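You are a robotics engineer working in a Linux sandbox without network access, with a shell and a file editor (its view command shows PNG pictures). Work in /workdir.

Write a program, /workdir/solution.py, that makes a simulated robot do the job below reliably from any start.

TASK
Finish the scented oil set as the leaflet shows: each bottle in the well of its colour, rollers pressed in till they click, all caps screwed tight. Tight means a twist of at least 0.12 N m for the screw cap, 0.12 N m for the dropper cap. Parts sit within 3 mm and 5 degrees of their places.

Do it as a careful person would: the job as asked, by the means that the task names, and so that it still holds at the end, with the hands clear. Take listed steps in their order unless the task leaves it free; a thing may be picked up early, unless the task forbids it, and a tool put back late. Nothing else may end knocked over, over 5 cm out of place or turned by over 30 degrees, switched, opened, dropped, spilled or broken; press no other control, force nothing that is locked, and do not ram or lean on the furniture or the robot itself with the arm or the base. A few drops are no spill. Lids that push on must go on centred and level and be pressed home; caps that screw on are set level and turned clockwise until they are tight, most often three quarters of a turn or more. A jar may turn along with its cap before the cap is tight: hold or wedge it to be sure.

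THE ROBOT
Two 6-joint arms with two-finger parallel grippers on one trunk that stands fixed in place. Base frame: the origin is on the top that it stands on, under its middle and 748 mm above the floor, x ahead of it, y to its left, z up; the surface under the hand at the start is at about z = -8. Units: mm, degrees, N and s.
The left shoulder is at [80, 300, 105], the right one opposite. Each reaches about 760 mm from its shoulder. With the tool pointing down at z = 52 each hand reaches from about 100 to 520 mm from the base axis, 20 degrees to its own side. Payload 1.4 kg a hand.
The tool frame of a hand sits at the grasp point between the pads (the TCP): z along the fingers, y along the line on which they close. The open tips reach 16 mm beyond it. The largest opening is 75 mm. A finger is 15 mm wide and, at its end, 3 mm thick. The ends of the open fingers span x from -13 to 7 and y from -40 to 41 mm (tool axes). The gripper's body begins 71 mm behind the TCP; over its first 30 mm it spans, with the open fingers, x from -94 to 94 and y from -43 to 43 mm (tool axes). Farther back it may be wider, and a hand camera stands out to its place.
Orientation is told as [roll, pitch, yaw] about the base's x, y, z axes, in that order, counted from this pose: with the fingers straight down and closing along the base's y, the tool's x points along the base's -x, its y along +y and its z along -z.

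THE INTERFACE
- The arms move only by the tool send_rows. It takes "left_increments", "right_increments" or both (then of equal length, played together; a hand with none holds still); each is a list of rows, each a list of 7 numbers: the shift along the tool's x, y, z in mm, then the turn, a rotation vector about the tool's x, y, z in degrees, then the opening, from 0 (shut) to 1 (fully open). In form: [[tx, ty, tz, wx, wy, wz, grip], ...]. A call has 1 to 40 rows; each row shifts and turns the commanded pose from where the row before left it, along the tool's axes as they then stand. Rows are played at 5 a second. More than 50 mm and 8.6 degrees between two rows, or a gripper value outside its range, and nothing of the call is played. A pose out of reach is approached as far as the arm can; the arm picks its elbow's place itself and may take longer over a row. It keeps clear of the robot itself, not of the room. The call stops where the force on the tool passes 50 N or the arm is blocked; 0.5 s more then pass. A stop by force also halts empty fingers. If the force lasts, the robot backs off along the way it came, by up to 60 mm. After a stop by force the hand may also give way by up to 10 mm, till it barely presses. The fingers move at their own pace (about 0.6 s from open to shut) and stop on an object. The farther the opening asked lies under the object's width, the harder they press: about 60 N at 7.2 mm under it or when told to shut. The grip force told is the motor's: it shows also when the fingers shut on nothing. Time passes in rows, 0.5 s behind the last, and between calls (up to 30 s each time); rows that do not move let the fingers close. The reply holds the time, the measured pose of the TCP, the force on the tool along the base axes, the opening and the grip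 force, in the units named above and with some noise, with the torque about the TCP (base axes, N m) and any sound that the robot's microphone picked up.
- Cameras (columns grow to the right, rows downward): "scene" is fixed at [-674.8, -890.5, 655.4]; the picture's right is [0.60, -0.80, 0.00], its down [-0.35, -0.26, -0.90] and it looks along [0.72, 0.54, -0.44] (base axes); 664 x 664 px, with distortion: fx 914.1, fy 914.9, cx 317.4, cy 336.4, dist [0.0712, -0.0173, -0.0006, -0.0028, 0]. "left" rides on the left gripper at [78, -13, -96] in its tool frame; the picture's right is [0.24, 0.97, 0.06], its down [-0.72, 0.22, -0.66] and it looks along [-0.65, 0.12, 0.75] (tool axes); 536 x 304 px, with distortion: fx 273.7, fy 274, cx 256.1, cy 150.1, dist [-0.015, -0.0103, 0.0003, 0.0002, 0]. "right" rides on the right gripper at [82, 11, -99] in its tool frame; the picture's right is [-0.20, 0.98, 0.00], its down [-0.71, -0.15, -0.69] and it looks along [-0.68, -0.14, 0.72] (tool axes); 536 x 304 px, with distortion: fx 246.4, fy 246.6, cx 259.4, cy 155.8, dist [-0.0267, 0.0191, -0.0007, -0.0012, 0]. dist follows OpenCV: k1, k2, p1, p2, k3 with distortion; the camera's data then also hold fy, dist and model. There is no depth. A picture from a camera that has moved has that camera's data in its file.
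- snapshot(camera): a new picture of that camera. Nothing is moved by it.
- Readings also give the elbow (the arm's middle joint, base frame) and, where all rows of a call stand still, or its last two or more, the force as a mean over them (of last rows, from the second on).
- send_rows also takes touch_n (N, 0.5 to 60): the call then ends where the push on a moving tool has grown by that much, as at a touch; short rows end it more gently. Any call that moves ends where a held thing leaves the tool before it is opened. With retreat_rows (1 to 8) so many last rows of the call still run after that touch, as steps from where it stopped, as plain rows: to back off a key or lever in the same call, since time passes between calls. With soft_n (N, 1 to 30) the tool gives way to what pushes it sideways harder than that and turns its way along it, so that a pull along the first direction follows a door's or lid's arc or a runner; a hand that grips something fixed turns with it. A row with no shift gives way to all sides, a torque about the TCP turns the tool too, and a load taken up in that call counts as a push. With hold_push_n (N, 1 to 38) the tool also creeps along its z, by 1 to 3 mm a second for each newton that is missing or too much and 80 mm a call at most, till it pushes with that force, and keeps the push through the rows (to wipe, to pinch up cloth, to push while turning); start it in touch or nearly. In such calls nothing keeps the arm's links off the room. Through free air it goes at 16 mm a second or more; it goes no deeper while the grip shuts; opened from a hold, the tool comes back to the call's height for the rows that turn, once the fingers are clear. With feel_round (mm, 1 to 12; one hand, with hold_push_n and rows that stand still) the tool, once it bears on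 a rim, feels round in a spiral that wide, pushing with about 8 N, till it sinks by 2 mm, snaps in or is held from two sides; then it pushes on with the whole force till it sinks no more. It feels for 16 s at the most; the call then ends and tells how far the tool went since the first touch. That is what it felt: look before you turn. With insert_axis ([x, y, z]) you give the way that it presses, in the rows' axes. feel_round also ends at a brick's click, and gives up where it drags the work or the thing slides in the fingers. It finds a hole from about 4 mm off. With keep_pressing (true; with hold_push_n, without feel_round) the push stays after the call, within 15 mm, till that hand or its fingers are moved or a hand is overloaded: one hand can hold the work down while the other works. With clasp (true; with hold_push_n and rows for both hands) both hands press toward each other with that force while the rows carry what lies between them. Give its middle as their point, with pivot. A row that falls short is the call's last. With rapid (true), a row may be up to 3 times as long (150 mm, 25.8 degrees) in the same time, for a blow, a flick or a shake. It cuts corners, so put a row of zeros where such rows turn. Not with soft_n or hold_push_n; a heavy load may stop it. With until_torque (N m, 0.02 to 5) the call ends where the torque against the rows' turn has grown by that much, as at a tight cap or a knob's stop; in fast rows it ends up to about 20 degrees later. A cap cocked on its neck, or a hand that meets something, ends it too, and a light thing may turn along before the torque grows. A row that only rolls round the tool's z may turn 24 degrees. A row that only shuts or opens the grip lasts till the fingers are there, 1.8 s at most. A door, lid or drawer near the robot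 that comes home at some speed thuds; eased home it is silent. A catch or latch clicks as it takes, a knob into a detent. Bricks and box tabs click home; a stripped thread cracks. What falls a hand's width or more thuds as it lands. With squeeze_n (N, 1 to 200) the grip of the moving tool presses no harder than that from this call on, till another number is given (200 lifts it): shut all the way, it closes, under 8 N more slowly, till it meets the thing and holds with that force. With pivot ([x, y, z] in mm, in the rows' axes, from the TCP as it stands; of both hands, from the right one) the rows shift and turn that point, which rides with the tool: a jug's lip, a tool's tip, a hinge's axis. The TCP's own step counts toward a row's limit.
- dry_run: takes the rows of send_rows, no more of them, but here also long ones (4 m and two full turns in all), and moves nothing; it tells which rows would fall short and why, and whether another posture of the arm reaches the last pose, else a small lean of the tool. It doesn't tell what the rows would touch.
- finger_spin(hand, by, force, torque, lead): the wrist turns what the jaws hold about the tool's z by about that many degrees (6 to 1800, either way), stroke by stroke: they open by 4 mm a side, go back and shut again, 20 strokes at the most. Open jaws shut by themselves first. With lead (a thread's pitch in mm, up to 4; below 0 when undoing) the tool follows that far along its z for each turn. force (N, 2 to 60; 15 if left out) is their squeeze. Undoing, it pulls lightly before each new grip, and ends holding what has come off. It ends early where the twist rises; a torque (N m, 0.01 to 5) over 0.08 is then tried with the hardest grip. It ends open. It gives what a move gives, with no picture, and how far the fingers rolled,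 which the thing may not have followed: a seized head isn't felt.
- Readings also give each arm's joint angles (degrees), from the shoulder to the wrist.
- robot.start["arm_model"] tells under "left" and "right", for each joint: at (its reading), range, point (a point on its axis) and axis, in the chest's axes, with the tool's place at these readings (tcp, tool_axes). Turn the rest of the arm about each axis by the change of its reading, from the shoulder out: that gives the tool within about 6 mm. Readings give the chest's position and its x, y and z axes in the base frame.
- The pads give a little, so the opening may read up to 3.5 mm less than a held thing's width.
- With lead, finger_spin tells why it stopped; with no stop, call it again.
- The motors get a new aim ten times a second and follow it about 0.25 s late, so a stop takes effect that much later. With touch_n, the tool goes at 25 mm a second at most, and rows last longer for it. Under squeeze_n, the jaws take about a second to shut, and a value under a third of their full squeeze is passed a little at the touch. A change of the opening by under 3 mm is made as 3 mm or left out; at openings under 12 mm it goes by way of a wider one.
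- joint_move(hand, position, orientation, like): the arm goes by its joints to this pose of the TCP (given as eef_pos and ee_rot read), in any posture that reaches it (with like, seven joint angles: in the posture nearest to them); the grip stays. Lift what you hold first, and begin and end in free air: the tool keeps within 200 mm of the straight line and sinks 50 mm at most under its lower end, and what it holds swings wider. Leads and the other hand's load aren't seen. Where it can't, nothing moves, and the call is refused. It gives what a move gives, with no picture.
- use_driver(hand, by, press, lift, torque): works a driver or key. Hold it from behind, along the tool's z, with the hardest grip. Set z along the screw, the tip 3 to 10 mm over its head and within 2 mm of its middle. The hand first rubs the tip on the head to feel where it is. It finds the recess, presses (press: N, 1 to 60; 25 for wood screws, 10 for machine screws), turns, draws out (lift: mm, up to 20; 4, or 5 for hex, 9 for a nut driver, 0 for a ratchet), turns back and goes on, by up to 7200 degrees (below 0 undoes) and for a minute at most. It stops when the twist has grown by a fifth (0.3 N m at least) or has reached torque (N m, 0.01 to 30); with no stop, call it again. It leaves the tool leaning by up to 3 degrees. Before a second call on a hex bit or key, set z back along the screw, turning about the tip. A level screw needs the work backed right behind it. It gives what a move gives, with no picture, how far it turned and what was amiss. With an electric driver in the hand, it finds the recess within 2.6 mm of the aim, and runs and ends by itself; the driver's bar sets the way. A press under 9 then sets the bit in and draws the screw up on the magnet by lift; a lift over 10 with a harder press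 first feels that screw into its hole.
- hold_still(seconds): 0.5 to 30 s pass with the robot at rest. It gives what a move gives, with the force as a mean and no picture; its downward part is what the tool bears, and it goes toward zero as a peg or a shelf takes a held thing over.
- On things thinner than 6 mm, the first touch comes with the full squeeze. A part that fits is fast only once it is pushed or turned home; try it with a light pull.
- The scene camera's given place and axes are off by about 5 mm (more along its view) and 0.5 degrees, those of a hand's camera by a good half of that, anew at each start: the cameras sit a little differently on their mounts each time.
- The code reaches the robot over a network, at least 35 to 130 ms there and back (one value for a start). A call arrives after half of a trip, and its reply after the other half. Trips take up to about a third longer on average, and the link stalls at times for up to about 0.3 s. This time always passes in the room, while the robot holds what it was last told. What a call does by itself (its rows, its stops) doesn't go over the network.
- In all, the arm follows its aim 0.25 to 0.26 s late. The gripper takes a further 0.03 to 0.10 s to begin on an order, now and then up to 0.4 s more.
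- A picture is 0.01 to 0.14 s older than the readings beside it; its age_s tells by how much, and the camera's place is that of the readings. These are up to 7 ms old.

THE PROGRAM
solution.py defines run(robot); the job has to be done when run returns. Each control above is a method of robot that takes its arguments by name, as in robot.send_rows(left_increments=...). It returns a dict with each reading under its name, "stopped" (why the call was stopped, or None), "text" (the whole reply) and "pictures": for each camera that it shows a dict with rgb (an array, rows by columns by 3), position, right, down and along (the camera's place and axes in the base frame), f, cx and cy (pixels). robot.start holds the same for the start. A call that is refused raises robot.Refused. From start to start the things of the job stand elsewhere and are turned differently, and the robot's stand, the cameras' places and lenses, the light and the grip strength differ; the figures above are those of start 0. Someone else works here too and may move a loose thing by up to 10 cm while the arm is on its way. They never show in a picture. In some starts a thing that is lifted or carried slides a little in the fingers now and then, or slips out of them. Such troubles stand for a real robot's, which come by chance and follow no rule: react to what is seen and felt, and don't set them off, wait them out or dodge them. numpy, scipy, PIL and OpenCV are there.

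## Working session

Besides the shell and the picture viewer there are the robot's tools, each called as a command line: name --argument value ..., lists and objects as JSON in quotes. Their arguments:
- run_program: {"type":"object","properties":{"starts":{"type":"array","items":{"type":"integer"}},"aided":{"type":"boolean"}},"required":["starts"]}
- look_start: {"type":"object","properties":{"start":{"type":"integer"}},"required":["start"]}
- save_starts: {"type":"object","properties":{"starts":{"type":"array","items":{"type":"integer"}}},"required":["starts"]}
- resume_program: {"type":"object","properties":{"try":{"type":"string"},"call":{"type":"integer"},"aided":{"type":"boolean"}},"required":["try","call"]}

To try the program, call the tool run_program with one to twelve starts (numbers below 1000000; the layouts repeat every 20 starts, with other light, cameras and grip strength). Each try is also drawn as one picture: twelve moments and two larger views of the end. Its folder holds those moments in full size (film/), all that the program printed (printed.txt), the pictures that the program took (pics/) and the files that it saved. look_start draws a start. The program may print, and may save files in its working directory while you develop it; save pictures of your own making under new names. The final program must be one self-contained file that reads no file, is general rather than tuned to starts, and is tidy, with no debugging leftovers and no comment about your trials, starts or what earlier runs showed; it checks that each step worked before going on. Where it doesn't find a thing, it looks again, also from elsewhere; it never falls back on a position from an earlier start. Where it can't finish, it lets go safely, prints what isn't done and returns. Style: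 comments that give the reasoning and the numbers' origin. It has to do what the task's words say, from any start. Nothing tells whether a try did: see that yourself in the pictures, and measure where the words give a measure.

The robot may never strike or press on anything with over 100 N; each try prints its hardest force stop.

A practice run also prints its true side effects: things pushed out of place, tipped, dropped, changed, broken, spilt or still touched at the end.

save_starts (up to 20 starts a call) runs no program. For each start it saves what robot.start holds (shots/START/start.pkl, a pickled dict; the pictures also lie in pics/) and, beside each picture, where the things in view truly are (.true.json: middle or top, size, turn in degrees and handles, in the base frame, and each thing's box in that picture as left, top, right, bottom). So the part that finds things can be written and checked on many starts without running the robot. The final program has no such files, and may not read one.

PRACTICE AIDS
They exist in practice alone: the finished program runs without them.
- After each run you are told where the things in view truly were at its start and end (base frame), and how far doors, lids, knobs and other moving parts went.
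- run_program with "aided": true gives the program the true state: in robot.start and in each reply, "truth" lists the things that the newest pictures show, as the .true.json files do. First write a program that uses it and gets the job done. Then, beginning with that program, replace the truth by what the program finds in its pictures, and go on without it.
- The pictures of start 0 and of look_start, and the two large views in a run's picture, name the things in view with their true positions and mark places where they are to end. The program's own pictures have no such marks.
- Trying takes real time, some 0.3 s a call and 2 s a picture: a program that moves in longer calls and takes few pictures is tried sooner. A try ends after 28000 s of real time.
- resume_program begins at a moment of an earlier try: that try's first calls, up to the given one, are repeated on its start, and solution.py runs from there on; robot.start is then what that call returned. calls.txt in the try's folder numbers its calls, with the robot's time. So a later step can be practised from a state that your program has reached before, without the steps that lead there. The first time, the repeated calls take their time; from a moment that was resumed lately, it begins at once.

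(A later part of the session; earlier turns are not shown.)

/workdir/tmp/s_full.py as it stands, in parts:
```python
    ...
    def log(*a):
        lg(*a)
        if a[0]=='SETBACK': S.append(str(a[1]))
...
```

run_program --starts '[40,41,43,46,47,49,52,58]' --aided true

```text
start 40: the program ran to its end; ended at 2373 s after 1559 calls; force stops 0; side effects: none; picture: runs/037_start40/film.png
truly, at the start (base frame, mm): lavender oil bottle middle [445.0, -69.0, 25.0], turned -160.0 degrees; rose oil bottle middle [180.0, -6.0, 25.0], turned -168.0 degrees; mint oil bottle middle [222.0, 9.0, 25.0], turned -88.0 degrees; marigold oil bottle middle [388.0, 117.0, 27.0], turned -35.0 degrees; roller insert middle [193.0, -249.0, -1.0], turned 6.0 degrees; screw cap middle [123.0, -543.0, 3.0], turned 76.0 degrees; roller insert middle [416.0, -208.0, -1.0], turned -83.0 degrees; screw cap middle [310.0, -224.0, 3.0], turned -91.0 degrees; roller insert middle [221.0, -379.0, -1.0], turned -42.0 degrees; screw cap middle [203.0, -532.0, 3.0], turned -143.0 degrees; dropper cap middle [335.0, -338.0, 4.0], turned -168.0 degrees; leaflet middle [561.0, -281.0, 133.0], turned -109.0 degrees; camomile jar middle [712.0, 309.0, 67.0], turned -70.0 degrees; mint jar middle [559.0, -597.0, 67.0], turned -170.0 degrees; lavender jar middle [423.0, -712.0, 62.0], turned -133.0 degrees
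truly, at the end (base frame, mm): lavender oil bottle middle [297.0, -24.0, 31.0], turned -107.0 degrees; rose oil bottle middle [283.0, -81.0, 31.0], turned 163.0 degrees; mint oil bottle middle [269.0, -137.0, 31.0], turned -106.0 degrees; marigold oil bottle middle [254.0, -194.0, 33.0], turned -106.0 degrees; screw cap middle [297.0, -24.0, 67.0], turned -72.0 degrees; screw cap middle [269.0, -137.0, 67.0], turned 159.0 degrees; screw cap middle [283.0, -81.0, 67.0], turned -130.0 degrees; dropper cap middle [254.0, -194.0, 55.0], turned -127.0 degrees; lavender jar middle [423.0, -712.0, 62.0], turned -133.0 degrees; leaflet middle [561.0, -281.0, 133.0], turned -109.0 degrees; mint jar middle [559.0, -597.0, 67.0], turned -170.0 degrees
{} 2075

start 41: the program ran to its end; ended at 2358 s after 1452 calls; force stops 0; side effects: none; picture: runs/037_start41/film.png
truly, at the start (base frame, mm): lavender oil bottle middle [395.0, 20.0, 26.0], turned -30.0 degrees; rose oil bottle middle [107.0, 36.0, 26.0], turned -64.0 degrees; mint oil bottle middle [203.0, 186.0, 26.0], turned 46.0 degrees; marigold oil bottle middle [219.0, 346.0, 28.0], turned 151.0 degrees; roller insert middle [298.0, -158.0, -1.0], turned 56.0 degrees; screw cap middle [25.0, -171.0, 3.0], turned -101.0 degrees; roller insert middle [153.0, 35.0, -1.0], turned 47.0 degrees; screw cap middle [270.0, -230.0, 3.0], turned -120.0 degrees; roller insert middle [391.0, -259.0, -1.0], turned -87.0 degrees; screw cap middle [403.0, -79.0, 3.0], turned 57.0 degrees; mint jar middle [650.0, -415.0, 62.0], turned -107.0 degrees; leaflet middle [581.0, -50.0, 133.0], turned -98.0 degrees; camomile jar middle [681.0, 474.0, 62.0], turned -30.0 degrees
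truly, at the end (base frame, mm): rose oil bottle middle [317.0, 44.0, 32.0], turned -3.0 degrees; mint oil bottle middle [313.0, -18.0, 32.0], turned -92.0 degrees; marigold oil bottle middle [311.0, -79.0, 34.0], turned 85.0 degrees; screw cap middle [317.0, 44.0, 71.0], turned -105.0 degrees; screw cap middle [313.0, -18.0, 71.0], turned -9.0 degrees; screw cap middle [319.0, 105.0, 71.0], turned -30.0 degrees; dropper cap middle [311.0, -79.0, 57.0], turned -96.0 degrees
{} 2042

start 43: the program ran to its end; ended at 2325 s after 1290 calls; force stops 0; side effects: none; picture: runs/037_start43/film.png
truly, at the start (base frame, mm): lavender oil bottle middle [404.0, 75.0, 30.0], turned -34.0 degrees; rose oil bottle middle [507.0, 371.0, 30.0], turned -45.0 degrees; mint oil bottle middle [285.0, 151.0, 30.0], turned -83.0 degrees; marigold oil bottle middle [195.0, 109.0, 32.0], turned -91.0 degrees; roller insert middle [431.0, -180.0, 4.0], turned 157.0 degrees; screw cap middle [422.0, -70.0, 8.0], turned 125.0 degrees; roller insert middle [513.0, 9.0, 4.0], turned 23.0 degrees; screw cap middle [233.0, -187.0, 8.0], turned 167.0 degrees; roller insert middle [252.0, 108.0, 4.0], turned -117.0 degrees; screw cap middle [232.0, 47.0, 8.0], turned -107.0 degrees; dropper cap middle [337.0, -124.0, 9.0], turned 139.0 degrees; mint jar middle [686.0, -288.0, 68.0], turned -154.0 degrees; lavender jar middle [642.0, -456.0, 60.0], turned -39.0 degrees; leaflet middle [649.0, 26.0, 128.0], turned -89.0 degrees; camomile jar middle [668.0, 591.0, 68.0], turned -59.0 degrees
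truly, at the end (base frame, mm): lavender oil bottle middle [430.0, 374.0, 8.0], turned -47.0 degrees; rose oil bottle middle [343.0, 153.0, 36.0], turned -3.0 degrees; mint oil bottle middle [340.0, 96.0, 36.0], turned -93.0 degrees; marigold oil bottle middle [337.0, 37.0, 38.0], turned -93.0 degrees; screw cap middle [422.0, -70.0, 8.0], turned 125.0 degrees; roller insert middle [340.0, 96.0, 71.0], turned 171.0 degrees; screw cap middle [233.0, -187.0, 8.0], turned 167.0 degrees; roller insert middle [404.0, 350.0, 8.0], turned 133.0 degrees; screw cap middle [232.0, 47.0, 8.0], turned -107.0 degrees; dropper cap middle [337.0, -124.0, 9.0], turned 139.0 degrees; lavender jar middle [642.0, -456.0, 60.0], turned -39.0 degrees
cut
{'roller': ['lavender', 'rose'], 'cap': ['lavender', 'rose', 'mint'], 'dropper': ['marigold']} 2121

start 46: the program ran to its end; ended at 2765 s after 1649 calls; force stops 0; side effects: none; picture: runs/037_start46/film.png
truly, at the start (base frame, mm): lavender oil bottle middle [232.0, 99.0, 27.0], turned 80.0 degrees; rose oil bottle middle [109.0, -16.0, 27.0], turned 26.0 degrees; mint oil bottle middle [101.0, 120.0, 27.0], turned -153.0 degrees; marigold oil bottle middle [356.0, -22.0, 29.0], turned -154.0 degrees; screw cap middle [186.0, -136.0, 5.0], turned 110.0 degrees; roller insert middle [230.0, -399.0, 0.0], turned -70.0 degrees; screw cap middle [229.0, -317.0, 5.0], turned 26.0 degrees; screw cap middle [335.0, -137.0, 5.0], turned -34.0 degrees; dropper cap middle [220.0, -185.0, 6.0], turned -99.0 degrees; leaflet middle [547.0, -174.0, 133.0], turned -89.0 degrees; camomile jar middle [656.0, 333.0, 70.0], turned -38.0 degrees; mint jar middle [618.0, -542.0, 70.0], turned -126.0 degrees
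truly, at the end (base frame, mm): lavender oil bottle middle [292.0, -43.0, 33.0], turned 82.0 degrees; rose oil bottle middle [287.0, -104.0, 33.0], turned 84.0 degrees; mint oil bottle middle [282.0, -165.0, 33.0], turned 172.0 degrees; marigold oil bottle middle [276.0, -225.0, 35.0], turned 173.0 degrees; screw cap middle [292.0, -43.0, 71.0], turned 21.0 degrees; screw cap middle [287.0, -104.0, 71.0], turned -60.0 degrees; screw cap middle [282.0, -165.0, 71.0], turned -68.0 degrees; dropper cap middle [276.0, -225.0, 58.0], turned -4.0 degrees; leaflet middle [547.0, -174.0, 133.0], turned -89.0 degrees; mint jar middle [618.0, -542.0, 70.0], turned -126.0 degrees
{} 2634

start 47: the program ran to its end; ended at 1361 s after 824 calls; force stops 0; side effects: none; picture: runs/037_start47/film.png
truly, at the start (base frame, mm): rose oil bottle middle [234.0, 368.0, 24.0], turned 57.0 degrees; mint oil bottle middle [372.0, 203.0, 24.0], turned -36.0 degrees; roller insert middle [353.0, 89.0, -1.0], turned -78.0 degrees; screw cap middle [153.0, 161.0, 2.0], turned 155.0 degrees; roller insert middle [226.0, -253.0, -1.0], turned 71.0 degrees; screw cap middle [258.0, -5.0, 2.0], turned -134.0 degrees; roller insert middle [428.0, 65.0, -1.0], turned -92.0 degrees; screw cap middle [471.0, -238.0, 2.0], turned 98.0 degrees; dropper cap middle [132.0, 90.0, 3.0], turned -158.0 degrees; leaflet middle [623.0, 119.0, 131.0], turned -78.0 degrees; lavender jar middle [673.0, -317.0, 53.0], turned -35.0 degrees; mint jar middle [754.0, -205.0, 68.0], turned -59.0 degrees; camomile jar middle [550.0, 680.0, 68.0], turned -52.0 degrees
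truly, at the end (base frame, mm): lavender oil bottle middle [276.0, 242.0, 29.0], turned -170.0 degrees; rose oil bottle middle [287.0, 186.0, 29.0], turned 100.0 degrees; mint oil bottle middle [296.0, 130.0, 29.0], turned 10.0 degrees; marigold oil bottle middle [307.0, 74.0, 31.0], turned -80.0 degrees; roller insert middle [353.0, 89.0, -1.0], turned -78.0 degrees; screw cap middle [153.0, 161.0, 2.0], turned 155.0 degrees; roller insert middle [276.0, 242.0, 64.0], turned -117.0 degrees; screw cap middle [258.0, -5.0, 2.0], turned -134.0 degrees; screw cap middle [471.0, -238.0, 2.0], turned 98.0 degrees; dropper cap middle [132.0, 90.0, 3.0], turned -158.0 degrees; camomile jar middle [550.0, 680.0, 68.0], turned -52.0 degrees
cut
{'roller': ['rose'], 'cap': ['lavender', 'rose', 'mint'], 'dropper': ['marigold']} 1071

start 49: the program ran to its end; ended at 2273 s after 1497 calls; force stops 0; side effects: none; picture: runs/037_start49/film.png
truly, at the start (base frame, mm): lavender oil bottle middle [489.0, 178.0, 35.0], turned -43.0 degrees; rose oil bottle middle [351.0, 298.0, 35.0], turned -166.0 degrees; mint oil bottle middle [474.0, 133.0, 35.0], turned 86.0 degrees; marigold oil bottle middle [621.0, 331.0, 38.0], turned -131.0 degrees; roller insert middle [358.0, -88.0, 8.0], turned -31.0 degrees; screw cap middle [396.0, 3.0, 12.0], turned -20.0 degrees; roller insert middle [182.0, 20.0, 8.0], turned -58.0 degrees; screw cap middle [255.0, 102.0, 12.0], turned -123.0 degrees; roller insert middle [400.0, 82.0, 8.0], turned -58.0 degrees; screw cap middle [123.0, -75.0, 12.0], turned -4.0 degrees; dropper cap middle [387.0, -293.0, 13.0], turned -128.0 degrees; mint jar middle [604.0, -403.0, 76.0], turned -153.0 degrees; lavender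 jar middle [620.0, -561.0, 67.0], turned -138.0 degrees; leaflet middle [655.0, -22.0, 141.0], turned -95.0 degrees
truly, at the end (base frame, mm): lavender oil bottle middle [369.0, 152.0, 42.0], turned -13.0 degrees; rose oil bottle middle [359.0, 90.0, 42.0], turned 167.0 degrees; mint oil bottle middle [348.0, 27.0, 42.0], turned 78.0 degrees; marigold oil bottle middle [337.0, -35.0, 44.0], turned -102.0 degrees; screw cap middle [359.0, 90.0, 81.0], turned -13.0 degrees; screw cap middle [369.0, 152.0, 81.0], turned -70.0 degrees; screw cap middle [348.0, 27.0, 81.0], turned 95.0 degrees; dropper cap middle [337.0, -35.0, 67.0], turned 47.0 degrees; mint jar middle [604.0, -403.0, 76.0], turned -153.0 degrees; lavender jar middle [620.0, -561.0, 67.0], turned -138.0 degrees
{} 1916

start 52: the program ran to its end; ended at 1817 s after 1082 calls; force stops 0; side effects: none; picture: runs/037_start52/film.png
truly, at the start (base frame, mm): lavender oil bottle middle [429.0, 569.0, 31.0], turned -168.0 degrees; rose oil bottle middle [366.0, 604.0, 31.0], turned -21.0 degrees; mint oil bottle middle [428.0, 250.0, 31.0], turned 161.0 degrees; marigold oil bottle middle [331.0, 444.0, 33.0], turned 168.0 degrees; roller insert middle [80.0, -21.0, 3.0], turned 115.0 degrees; screw cap middle [301.0, 16.0, 7.0], turned 171.0 degrees; screw cap middle [383.0, 197.0, 7.0], turned 138.0 degrees; dropper cap middle [286.0, 85.0, 8.0], turned 128.0 degrees; lavender jar middle [638.0, -215.0, 64.0], turned -123.0 degrees; mint jar middle [619.0, -106.0, 65.0], turned -81.0 degrees
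truly, at the end (base frame, mm): lavender oil bottle middle [282.0, 395.0, 38.0], turned -177.0 degrees; rose oil bottle middle [285.0, 331.0, 38.0], turned 3.0 degrees; mint oil bottle middle [288.0, 267.0, 38.0], turned -177.0 degrees; marigold oil bottle middle [291.0, 203.0, 40.0], turned -179.0 degrees; roller insert middle [288.0, 267.0, 77.0], turned 109.0 degrees; screw cap middle [301.0, 16.0, 7.0], turned 171.0 degrees; roller insert middle [382.0, -30.0, 3.0], turned 77.0 degrees; roller insert middle [282.0, 395.0, 77.0], turned 149.0 degrees; screw cap middle [383.0, 197.0, 7.0], turned 138.0 degrees; dropper cap middle [286.0, 85.0, 8.0], turned 128.0 degrees; copper helmet middle [282.0, -788.0, 25.0], turned -87.0 degrees; leaflet middle [609.0, 373.0, 131.0], turned -86.0 degrees; copper column middle [397.0, -772.0, 28.0], turned -87.0 degrees
cut
{'roller': ['rose'], 'cap': ['lavender', 'rose', 'mint'], 'dropper': ['marigold']} 1574

start 58: the program ran to its end; ended at 2452 s after 1559 calls; force stops 0; side effects: none; picture: runs/037_start58/film.png
truly, at the start (base frame, mm): lavender oil bottle middle [375.0, 255.0, 32.0], turned -158.0 degrees; rose oil bottle middle [437.0, 406.0, 32.0], turned 129.0 degrees; mint oil bottle middle [268.0, 321.0, 32.0], turned 51.0 degrees; marigold oil bottle middle [378.0, 95.0, 34.0], turned 86.0 degrees; roller insert middle [438.0, 180.0, 3.0], turned 102.0 degrees; roller insert middle [375.0, 212.0, 3.0], turned -110.0 degrees; screw cap middle [202.0, -62.0, 7.0], turned -67.0 degrees; roller insert middle [17.0, -139.0, 3.0], turned 49.0 degrees; screw cap middle [190.0, 70.0, 7.0], turned 79.0 degrees; dropper cap middle [382.0, 18.0, 9.0], turned -36.0 degrees; mint jar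 middle [601.0, -281.0, 69.0], turned -117.0 degrees; leaflet middle [573.0, 123.0, 125.0], turned -98.0 degrees; lavender jar middle [598.0, -420.0, 57.0], turned -106.0 degrees
truly, at the end (base frame, mm): lavender oil bottle middle [309.0, 248.0, 38.0], turned -101.0 degrees; rose oil bottle middle [299.0, 184.0, 38.0], turned 168.0 degrees; mint oil bottle middle [289.0, 120.0, 38.0], turned 81.0 degrees; marigold oil bottle middle [279.0, 56.0, 40.0], turned 79.0 degrees; screw cap middle [309.0, 248.0, 79.0], turned -4.0 degrees; screw cap middle [299.0, 184.0, 79.0], turned 117.0 degrees; screw cap middle [289.0, 120.0, 79.0], turned 30.0 degrees; dropper cap middle [279.0, 56.0, 65.0], turned 66.0 degrees; lavender jar middle [598.0, -420.0, 57.0], turned -106.0 degrees; mint jar middle [601.0, -281.0, 69.0], turned -117.0 degrees
{} 2153
```

```bash
cd /workdir; dev/sb 037 | cut -c1-520; dev/sm 037_start43 380 1300;  dev/tr 037_start43 "lavender oil" 380
```

```text
037_start40 358:!left stopped: stopped in
037_start41 350:!left stopped: stopped in
037_start43 210:!left stopped: stopped in 237:!left stopped: stopped in 599:!roller doesn't go in taps22 615:!left hand has met something 1290:!no roller found
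037_start46 1171:!out of right arm's reach
037_start47 564:!roller doesn't go in taps22 h0.2 637:!roller isn't where 824:!no roller found
037_start49
037_start52 733:!roller doesn't go in taps22 988:!roller isn't where 1018:!roller isn't where 1047:!roller isn't where 1077:!roller isn't where
037_start58 516:!right stopped: right hand 531:!right stopped: right hand 637:!out of left arm's reach
037_start43 h-0.2 392:ros>ros l-15 m13 h-2.3 444:rol>min r58 m11 h-0.0 522:rol>lav l72 m11 599:!roller doesn't go in taps22 615:!left hand has met something 902:rol>spare r-105 m9 1290:!no roller found
388-554x35 [346,212,36] t1; 606-611x4 [231,24,106] t82; 620-625x4 [234,23,102] t80; 631-632x2 [344,209,55] t4; 641-650x2 [346,204,55] t2; 672-677x4 [226,11,102] t71; 682-685x2 [421,396,12] t90; 695-695x1 [420,395,8] t90; 697-697x1 [433,393,8] t90; 699-699x1 [430,406,8] t90; 701-1288x259 [430,374,8] t90
```

```bash
cd /workdir && cat > dev/lg2 <<'E'
#!/bin/sh
# lg2 RUN from to [pattern]
awk -v a=$2 -v b=$3 '$1>=a && $1<=b' /workdir/runs/$1/log.txt | grep -E "${4:-.}" | grep -vE "PRINT|CHECKPOINT|finger|settle" | sed 's/  */ /g; s/\[ /[/g; s/ \]/]/g; s/0\.\([0-9]\)/.\1/g' | cut -c1-${5:-90}
E
chmod +x dev/lg2; dev/lg2 037_start43 530 560 "inhand|track.*roller|gripped"; dev/lg2 037_start43 555 599 "lower|tap|rock" | awk '{printf "%s | ", ($2=="tap")? $5 : $0}'; echo; dev/tr 037_start43 roller 520; python3 tmp/v3.py 45 037_start43:550,551,606,608:left 2>&1 | tail -2; cat tmp/v3.py | head -12
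```

```text
531 track left roller [.4 .41 .95] 126 81 [-.3 .66 -1.33 .55 0. -0.]
533 gripped 13.2 14.27
542 inhand .21 .27 [-.75 -4.5 24.]
542 track left roller [.31 .34 .83] 48 2 [.26 -.3 -.95 .3 -.5 0.]
542 track right roller [.28 .29 .91] 33 16 [.55 -.45 3.55 .18 .18 0.]
542 track right roller [.49 .54 .8] 12 0 [0. 0. 0. -0. 0. 0.]
542 track right roller [.23 .25 .86] 29 0 [0. 0. 0. -0. 0. 0.]
550 inhand .3 .31 [2.25 -3. -6.]
550 track right roller [.45 .5 .8] 23 0 [-.01 .01 -.01 .01 .03 -0.]
550 track left roller [.29 .34 .73] 49 1 [.07 -.11 -.01 .13 .04 0.]
554 track right roller [.41 .46 .8] 21 0 [-0. -.02 .05 -.01 .05 0.]
555 lower 1.04 1.03 [.02 -.21 .64 .01 .6]  | 556 lower 8.84 9.79 [-.62 -.05 .66 -.11 .41]  | 557 lower 7.64 9.05 [-.24 .45 .96 -.04 .68]  | 558 lower 6.44 8.06 [-.2 -.26 .9 -.19 .63] snap | 559 lower 5.24 8.17 [-.78 .25 1.35 -.37 .69] snap | 560 lower 5.24 8.17 [-.97 .09 1.32 -.24 .71] snap | 561 lower 5.24 8.26 [-.94 .36 1.22 -.26 .81] snap | 562 lower 5.24 8.18 [-.43 1.15 1.62 .3 1.49] snap | 563 lower 5.24 8.67 [-.73 1.92 .97 -.02 1.13] snap | 564 lower 5.24 8.55 [-.61 1.66 .92 -.31 .9] snap | 565 lower 5.24 8.17 [-.42 1.3 .68 -.09 1.17] snap | 566 lower 5.24 7.91 [-.45 1.13 .78 -.07 1.15] snap | 567 lower 5.24 7.91 [-.35 1.33 .78 -.07 1.15] snap | 568 lower 5.24 8.21 [-.47 1.33 .76 -.01 1.17] snap | 569 lower 5.24 7.79 [-.45 1.39 .67 -.03 1.17] snap | 570 lower 5.24 8.21 [-.47 1.43 .76 -.01 1.17] snap | 571 lower 5.24 7.9 [-.45 1.2 .67 -.03 1.18] snap | 572 lower 5.24 7.9 [-.45 1.2 .67 -.03 1.18] snap | 573 lower 5.24 7.9 [-.45 1.2 .67 -.03 1.18] snap | 574 lower 5.24 7.9 [-.45 1.2 .67 -.03 1.18] snap | 575 lower 4.04 7.81 [-.57 1.23 .76 -.01 1.17] snap | 576 lower 4.04 7.9 [-.57 1.13 .76 -.01 1.07] snap | 577 lower 2.84 7.24 [-.52 1.13 .9 -.19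 1.09] snap | 7.59 | 7.63 | 7.72 | 7.83 | 7.53 | 7.32 | 7.75 | 7.29 | 7.79 | 7.84 | 7.75 | 7.59 | 7.19 | 7.32 | 7.24 | 7.27 | 7.71 | 6.9 | 7.43 | 7.12 | 6.87 | 7.23 | 
4-912x271 [431,-180,4] t90; 4-531x149 [252,108,4] t90; 498-1288x295 [340,96,72] t0; 537-542x4 [184,6,115] t81; 549-550x2 [345,211,83] t24; 554-554x1 [345,210,74] t24; 606-611x4 [197,15,111] t83; 620-625x4 [200,16,108] t80; 631-632x2 [344,211,90] t4; 641-650x2 [346,205,90] t2; 672-677x4 [193,15,113] t71; 682-682x1 [403,365,15] t84; 685-695x2 [402,365,9] t90; 697-697x1 [412,365,8] t90; 699-699x1 [412,375,8] t90; 701-1288x259 [404,350,8] t90; 921-921x1 [219,141,19] t90; 925-927x2 [218,141,7] t88; 937-937x1 [259,146,-25] t175; 939-939x1 [265,153,-22] t176; 941-941x1 [266,162,-23] t176; 943-943x1 [261,164,-24] t177; 945-945x1 [267,172,-25] t175; 947-1112x2 [271,182,-25] t176; 949-949x1 [275,193,-24] t175; 951-951x1 [275,214,-24] t177; 953-1164x2 [272,225,-25] t177; 955-955x1 [277,223,-23] t176; 957-957x1 [258,242,-24] t176; 961-961x1 [249,255,-23] t179; 963-963x1 [231,260,-24] t177; 965-965x1
import sys;sys.path[:0]=['/workdir/build','/workdir/dev']
from dv import *
"""v3 half RUN:n,n[:kind] ..."""
half=float(sys.argv[1]);C=[]
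for a in sys.argv[2:]:
    a=a.split(':');R=Run(a[0])
    for n in map(int,a[1].split(',')):
        n=max(k for k in R.V if k<=n)
        if len(a)>2: p=np.array(eval(a[2]),float) if ',' in a[2] else a[2] if a[2] in SIDE else apply([x for x in R.V[n][1] if x[0]==a[2]][0][1],68*Z*(a[2] in COLOURS))
        else: k=[x for x in R.V[n][1] if x[2]][0];p=apply(k[1],SHAPES[k[0]].bounds.corners[:,2].min()*Z*.6)
        C.append((R,n,p))
o=min(260,1400//len(C))
```

```bash
cd /workdir && ls && wc -l src/*.py && cat src/i_skill.py
```

```text
build
build.sh
cache
dev
pics
runs
shots
solution.py
src
start0
tmp
   113 src/a_head.py
   212 src/b_arm.py
   250 src/c_shapes.py
   458 src/d_world.py
   334 src/e_find.py
   287 src/f_rig.py
   271 src/g_survey.py
   216 src/h_plan.py
   346 src/i_skill.py
   113 src/j_fasten.py
   251 src/k_job.py
  2851 total
# ----------------------------------------------------------------------------------------
# Taking things and putting them down.
# ----------------------------------------------------------------------------------------
CARRY_SQUEEZE = 25  # N
# How well the pose of a thing is known between the pads, and on a bottle.
IN_HAND, ON_BOTTLE = [1.2, 0.25, 1.2, 0.7, 1.5, 0.7], [0.6, 0.6, 2, 0, 0, 0]
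# Where a thing goes: a pose in its host's axes, and the height over it at which the two meet.
Seat = collections.namedtuple("Seat", "host offset entry")


class Lost(Setback):
    """A thing isn't where it was: it has been moved, or it has slipped from the fingers."""

    def __init__(self, thing):
        super().__init__(f"the {thing.kind} isn't where it was")
        self.thing = thing


def seat_pose(world, seat):
    return world.pose(seat.host) @ seat.offset


def table_seat(world, rack, pose):
    return Seat(rack, inv(world.pose(rack)) @ pose, 0)


def still_there(world, view, thing):
    """Check on a loose thing, which may have rolled or been nudged a little."""
    world.put(thing, world.pose(thing), thing.spread)
    score = track(world, view, thing)
    if score and score > SEEN and swap_ends(world, [view], thing):
        raise Setback("the cap lies the other way round")
    if score is None or score > SEEN:
        return True
    poses = variants(thing.kind, world.sized(world.pose(thing)), np.arange(-20, 21, 5))
    found = best_pose([view], thing.kind, poses, world.bodies([thing]), 10, 1.0)
    log("  again", found.score, (found.pose - poses[4])[:3, 3])  # DEV
    if found.score > FOUND:
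        world.put(thing, rigid(found.pose), thing.spread)
    return found.score > SEEN


def approach(rig, thing, hold, loose=False):
    """Bring the open fingers down round a thing, with a look at it at every stage."""
    world, hand = rig.world, hold.hand

    def tool(height):
        return shift(z=height) @ world.pose(thing) @ hold.spin @ inv(hold.grip.held)

    top = apply(world.sized(world.pose(thing)), thing.shape.bounds.corners)[:, 2].max()
    clear = top - apply(tool(0), TIP_MIDDLE)[2] + 9
    rig.park(OTHER[hand])
    rig.go(hand, rig.nearest_posture(hand, tool(clear + 25)))
    rig.arms[hand].grip(hold.grip.opening)
    rig.arms[hand].at_work = True
    for height in (clear, 0):
        view = observe(rig, hand)
        if not loose:
            track(world, view, thing)
        elif not still_there(world, view, thing):
            raise Lost(thing)
        if not height:
            rig.settle(hand, tool(clear), (1.5, 1.5, 3, 2, 2, 2), TIP_MIDDLE)
        rig.slide(hand, tool(height + 1.5), 5)
    track(world, observe(rig, hand), thing)
    rig.settle(hand, tool(0), (0.9, 0.9, 0.8, 2, 2, 2), TIP_MIDDLE)
    if norm(rig.miss(hand, tool(0), TIP_MIDDLE)[:3]) > 3.5:  # a finger has landed on something
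        raise Lost(thing)


def check_held(rig, thing, hold):
    least = hold.grip.width - 5 if hold.grip.firm else 3  # the pads give a little
    if not least < rig.arms[hold.hand].width < hold.grip.width + 2:
        raise Lost(thing)


def close_on(rig, thing, hold, squeeze):
    rig.arms[hold.hand].grip(0, squeeze_n=squeeze)
    check_held(rig, thing, hold)


def pick_up(rig, thing, hold):
    world, hand = rig.world, hold.hand
    approach(rig, thing, hold, loose=True)
    close_on(rig, thing, hold, CARRY_SQUEEZE)
    log("gripped", rig.arms[hand].width, hold.grip.width)  # DEV
    # The pads centre and square the thing. In their own plane it stays as it was.
    pads = shift(*TIP_MIDDLE)
    off = as_six(inv(world.tool(hand) @ pads) @ world.pose(thing) @ hold.spin @ inv(hold.grip.held) @ pads)
    held = pads @ nudge(off * [1, 0, 1, 0, 1, 0]) @ inv(pads) @ hold.grip.held
    world.put(thing, held, IN_HAND, hand)
    rig.lift(hand, RISE + 20)


def feel_down(rig, hand, tool):
    """Lower the empty hand toward a pose till it bears. Returns how high over the pose it stays."""
    target = height = -rig.miss(hand, tool, TIP_MIDDLE)[2]
    rig.settle(hand, shift(z=height) @ tool, (1.5, 1.5, 3, 3, 3, 3), TIP_MIDDLE, 3)
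    while 0.5 < height < target + 4.5 and target > -3:
        target -= 1.2
        rig.steer(hand, shift(z=target) @ tool, (0.35, 0.35, 0.6, 1.5, 1.5, 1.5), TIP_MIDDLE,
                  contact=rig.arms[hand].lead_for(3 * Z, TIP_MIDDLE))
        height = -rig.miss(hand, tool, TIP_MIDDLE)[2]
    log("  feel", height, rig.miss(hand, tool, TIP_MIDDLE)[:3] @ tool[:3, :2], rig.arms[hand].width, rig.arms[hand].force)  # DEV
    return height


def dig_out(rig, thing, well, half):
    """Take a thing out of a well, where it lies too near the walls for the fingers to go round it.
    They go in as far as they can and pinch what they reach. That draws the thing to the middle,
    so that they get deeper the next time."""
    world, deepest = rig.world, well.entry - 6

    def opening(depth):
        return 2 * (half - TIP_THICKNESS - 0.18 * depth)  # the fingers thicken by 0.18 mm a mm

    choices = []
    for hand, mouth in itertools.product(SIDE, well.offset @ shift(z=well.entry) @ QUARTERS):
        x, y, _ = apply(inv(world.pose(well.host) @ mouth), world.middle(thing))
        tips = np.clip(x, TIP_HALF + 1.5 - half, half - TIP_HALF - deepest)  # room for their slanted edges
        grip = Grip(shift(*TIP_MIDDLE) @ DOWN @ shift(-tips, 0, -3), opening(0), opening(5), 0, False)
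        q = world.joints(hand, shift(z=[5, RISE]) @ world.pose(well.host) @ mouth @ inv(grip.held))
        room = np.min(joint_room(q) + [0, 8])  # higher up, the tool may lean
        if room > 2 and rig.clearance(hand, q, grip.opening, [thing]).min() > 4:
            choices.append(Hold(min(room, 16) / 8 - abs(x - tips) - abs(y) / 4 + rig.whim(), hand, grip, mouth))
            log("  dig choice", hand, x, y, tips, choices[-1].merit)  # DEV
    if not choices:
        raise NoWay(f"no grip on the {thing.kind} in the well")
    hold = max(choices, key=lambda hold: hold.merit)
    approach(rig, well.host, hold)
    hand, arm = hold.hand, rig.arms[hold.hand]
    bottom = shift(z=-3 - deepest) @ world.pose(well.host) @ hold.spin @ inv(hold.grip.held)
    for _ in range(7):
        depth = deepest - feel_down(rig, hand, bottom)
        arm.grip(0, squeeze_n=10)
        log("dig", depth, arm.width, rig.look(hand) and "")  # DEV
        if depth > 7 and arm.width > (5 if depth > deepest - 2 else 1.8 * world.scale * ROLLER_RADIUS):
            break
        arm.grip(opening(min(max(depth, 0) + 5, deepest)))
    close_on(rig, thing, hold, CARRY_SQUEEZE)
    held = inv(world.tool(hand)) @ world.pose(thing)
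    world.put(thing, shift(y=-apply(held, MIDDLE[thing.kind] * Z)[1]) @ held, IN_HAND, hand)
    rig.lift(hand, RISE + 20)
    return Carry(0, hold, None, thing, None, None)


def watch(rig, hand, point, slants, sides=()):
    """Bring the other camera to where it sees a point at this hand, best along the line on which
    the jaws close: it then shows just what the hand's own camera can't tell. `sides` are the
    places from which it has looked before."""
    world, other = rig.world, OTHER[hand]
    q, eyes = rig.viewpoints(other, point, [180, 200, 230, 280, 340, 420, 520], slants)
    bodies = world.bodies([thing for thing in world.known()
                           if thing.carrier or norm((world.middle(thing) - point)[:2]) < 12])
    spots = point + circle(7, 0, 6)
    shown = np.mean([~hidden(spot, eyes, bodies + world.gripper(hand), 0) for spot in spots], 0)
    sight = np.abs(unit(eyes - point) @ world.tool(hand)[:3, 1])
    unlike = np.min([angle_between(eyes - point, side - point) for side in sides] + [30 + 0 * shown], 0)
    merits = 8 * shown + 5 * sight + unlike / 12 - norm(eyes - point) / 40 - norm(q - rig.arms[other].q) / 200
    return rig.go_to_best(other, q, merits)


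def find_in_hand(world, views, thing, swing, reach, sure):
    """Search for a held thing, which may have slid and swung between the pads. Where it fits
    much better elsewhere, start afresh on it there. Returns how well it fits."""
    tool, others = world.tool(thing.carrier), world.bodies([thing])
    pads, pose = tool @ shift(z=10), world.sized(world.pose(thing))
    stayed, slid = (match(views, thing.shape, pads @ turn("y", np.arange(-swing, swing + 1, 3)) @ inv(pads) @ pose,
                          others, reach, 0.75, tool[:3, [0, 2]].T) for swing, reach in ((3, 1.5), (swing, reach)))
    log("  inhand", stayed.score, slid.score, as_six(inv(pads) @ rigid(slid.pose) @ inv(rigid(pose)) @ pads)[[0, 2, 4]])  # DEV
    if slid.score > max(1.2 * stayed.score, sure):
        world.put(thing, inv(tool) @ rigid(slid.pose), IN_HAND, thing.carrier)
    return slid.score


def inspect(rig, thing):
    """Show a held part to the other camera, over bare table, to see how it sits between the pads."""
    world, hand, views, places = rig.world, thing.carrier, [], []
    x, y, lean, roll = grid(np.arange(180, 381, 40), SIDE[hand] * np.arange(-140, 101, 40), [45, 55], [90, -90])
    tools = shift(x, y, 125)
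    tools = tools @ turn("z", heading(tools[:, :3, 3] - shoulder(hand))) @ turn("y", -lean) @ turn("z", roll) @ DOWN
    behind = tools[:, :3, 3] - np.array([80, 125])[:, None, None] * tools[:, :3, 1] / tools[:, 2:3, 1]
    q = world.joints(hand, tools)
    merits = (room_at(behind, world.bodies([thing]), 70).min(0) / 25 + lean / 15 - np.hypot(x - 240, y) / 80
              - norm(q - rig.arms[hand].q) / 150)
    rig.park(OTHER[hand])
    if not rig.go_to_best(hand, q, np.where(joint_room(q) > 3, merits, -np.inf)):
        return
    point = apply(world.tool(hand), (TIP_Z + 10) * Z)
    while len(views) < 3 and watch(rig, hand, point, [10, 25, 40, 55], [view.eye for view in views]):
        views.append(rig.look(OTHER[hand]))
        world.fit_fingers(views[-1], hand)
        places.append(inv(world.tool(hand)) @ views[-1].pose)
    for view, place in zip(views, places):  # as each stood to the fingers
        view.pose, view.hands = world.tool(hand) @ place, world.gripper(hand)
    world.put(thing, world.own_pose(thing), IN_HAND, hand)
    find_in_hand(world, views + [own := rig.look(hand)], thing, 42, 12, SEEN)
    swap_ends(world, views + [own], thing)
    for view in [own] + views[::-1]:
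        if view is own or world.fit_fingers(view, hand):
            track(world, view, thing)
    rig.catch_up()
    rig.park(OTHER[hand])


def line_up(rig, thing, hold, seat, cameras):
    """Hold a thing just over its seat, as the cameras see the two."""
    world, hand = rig.world, hold.hand
    for round_ in range(3):
        views, scores = [observe(rig, camera) for camera in cameras], []
        for view in views:
            world.enter(view)
            if seat.host.kind != "rack":
                scores.append(track(world, view, seat.host))
            if view.hand != hand:
                world.fit_fingers(view, hand)
        if max((score for score in scores if score is not None), default=1) < SEEN / 2:
            raise Lost(seat.host)
        # From afar, a roller is too faint to tell from what is behind it.
        views = [view for view in views if thing.kind != "roller" or norm(view.eye - world.middle(thing)) < 300]
        if not round_:
            find_in_hand(world, views, thing, *((9, 6) if thing.kind == "roller" else (24, 12)), FOUND)
        for view in views:
            world.enter(view)
            track(world, view, thing)
        tool = shift(z=seat.entry + 4) @ seat_pose(world, seat) @ hold.spin @ inv(world.own_pose(thing))
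        if rig.clearance(hand, rig.nearest_posture(hand, tool)[None], without=[thing], table=-4) < 0:
            raise Setback(f"the {thing.kind} has slid in the fingers")
        if rig.settle(hand, tool, (1.5, 1.5, 2, 1.5, 1.5, 1.2), foot_of(world, thing)):
            break
        cameras = cameras[:1]


def foot_of(world, thing):
    """A held thing's lower end, in the tool's axes."""
    return apply(world.own_pose(thing), world.scale * thing.shape.bounds.corners[:, 2].min() * Z)


def height_over(world, thing, seat):
    return world.pose(thing)[2, 3] - seat_pose(world, seat)[2, 3]


def lower(rig, thing, hold, seat):
    """Lower a held thing till it bears. Just over the opening it goes on only when it is centred.
    Returns its height over the seat."""
    world, hand, foot = rig.world, hold.hand, foot_of(rig.world, thing)
    seated = seat_pose(world, seat) @ hold.spin @ inv(world.own_pose(thing))
    target, leeway = height_over(world, thing, seat), 0.4
    if target < seat.entry - 1:
        seated = shift(*-rig.miss(hand, seated, foot)[:2]) @ seated
    while target > -9 and (height := height_over(world, thing, seat)) < target + 4:
        off_centre = norm(rig.miss(hand, seated, foot)[:2])
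        if height < seat.entry - 2.5:
            target -= 3
        elif height < seat.entry - 0.5 or off_centre < leeway + max(height - seat.entry - 2, 0):
            target -= 1.2
        else:
            leeway += 0.06
        rig.steer(hand, shift(z=target) @ seated, (0.35, 0.35, 0.6, 0.8, 0.8, 0.8), foot,
                  contact=rig.arms[hand].lead_for(3 * Z, foot) * (height < seat.entry + 2))
        log("  lower", target, height_over(world, thing, seat), rig.miss(hand, seated, foot)[[0, 1, 3, 4, 5]], rig.arms[hand].sounds)  # DEV
    return height_over(world, thing, seat)


def tap_round(rig, thing, hold, seat):
    """A thing bears on the rim: tap it down at places ever farther out, each time with a little
    sideways rub, till it sinks. The fits leave less play than the cameras can resolve."""
    world, arm, foot = rig.world, rig.arms[hold.hand], foot_of(rig.world, thing)
    seated = seat_pose(world, seat) @ hold.spin @ inv(world.own_pose(thing))
    rim = min(height_over(world, thing, seat), seat.entry + 2)
    for count in range(22):
        around = turn("z", 137.5 * count)  # the golden angle spreads them evenly
        here, there = -rig.miss(arm.hand, seated, foot)[:3] * [1, 1, 0], apply(around, 0.45 * count ** 0.5 * X)
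        rub = apply(around, 0.7 * Y)
        way = np.array([here + 2 * Z, there - rub + 2 * Z, there - rub + Z, there - rub,
                        there - Z, there + rub - 2 * Z, there - 4 * Z])
        arm.follow(list(rig.nearest_posture(arm.hand, shift(*(way + rim * Z).T) @ seated)), contact=None, **SOFT)
        log("  tap", there[:2], height_over(world, thing, seat), -rig.miss(arm.hand, seated, foot)[:2])  # DEV
        if height_over(world, thing, seat) < rim - 1.7:
            return True
    return False


def rock(rig, thing, hold, seat):
    """A thing that has entered may jam. Rock it round its foot, with a light push."""
    world, arm, foot = rig.world, rig.arms[hold.hand], foot_of(rig.world, thing)
    seated = seat_pose(world, seat) @ hold.spin @ inv(world.own_pose(thing))
    around = turn("z", 90 * np.arange(9))
    tilts = around @ turn("x", [1, 1.5, 2, 2.5, 3, 3.5, 3.5, 3.5, 0]) @ inv(around)
    tools = shift(*apply(world.tool(arm.hand), foot)) @ tilts @ shift(*-apply(seated, foot)) @ seated
    arm.follow(list(rig.nearest_posture(arm.hand, tools)), push=arm.lead_for(-4 * Z, foot), contact=None, **SOFT)
    log("  rock", height_over(world, thing, seat))  # DEV


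def insert(rig, thing, hold, seat):
    """Bring a lined-up thing down into its seat. Returns whether it is in far enough to stay."""
    height = lower(rig, thing, hold, seat)
    rim = max(height, seat.entry)
    if height > seat.entry - max(2.5, seat.entry / 4):
        if not tap_round(rig, thing, hold, seat):
            return False
        height = lower(rig, thing, hold, seat)
    for _ in range(3):
        if height > 2:
            rock(rig, thing, hold, seat)
            height = lower(rig, thing, hold, seat)
    return height < min(5.5, rim - 2.2) and (thing.kind in COLOURS or height > -5)  # else it went past the neck


def put_down(rig, thing, hold, seat):
    """Line a held thing up over its seat and lower it till it bears."""
    world, hand = rig.world, hold.hand
    above = shift(z=seat.entry) @ seat_pose(world, seat) @ hold.spin @ inv(world.own_pose(thing))
    rig.park(OTHER[hand])
    rig.go(hand, rig.nearest_posture(hand, shift(z=28) @ above))
    rig.slide(hand, shift(z=13) @ above, 5)
    point = apply(world.tool(hand), foot_of(world, thing)) - 5 * Z
    watched = seat.entry and watch(rig, hand, point, [40, 52, 64, 74])
    check_held(rig, thing, hold)
    line_up(rig, thing, hold, seat, [OTHER[hand], hand] if watched else [hand])
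    if not seat.entry:
        lower(rig, thing, hold, seat)
    elif not insert(rig, thing, hold, seat):
        raise Setback(f"the {thing.kind} doesn't go in")
    log("down", thing.kind, height_over(world, thing, seat))  # DEV


def relax(rig, hand):
    """Stop pressing, or the hand would spring away as it opens."""
    arm = rig.arms[hand]
    arm.send([arm.q + arm.droop], **SOFT)


def let_go(rig, hand):
    """Open as wide as there is room for, since a thing can cling to a pad, and go up."""
    world, arm, thing = rig.world, rig.arms[hand], rig.load(hand)
    relax(rig, hand)
    if thing:
        world.put(thing, world.pose(thing), ON_TABLE)
    widths = np.minimum(arm.width + np.arange(9, 46, 6), 75)
    gaps = np.array([rig.clearance(hand, arm.q[None], width)[0] for width in widths])
    arm.grip(widths[np.minimum.accumulate(gaps) >= min(gaps[0] - 0.5, 3)][-1])
    rig.lift(hand, RISE)
    arm.at_work = False
```

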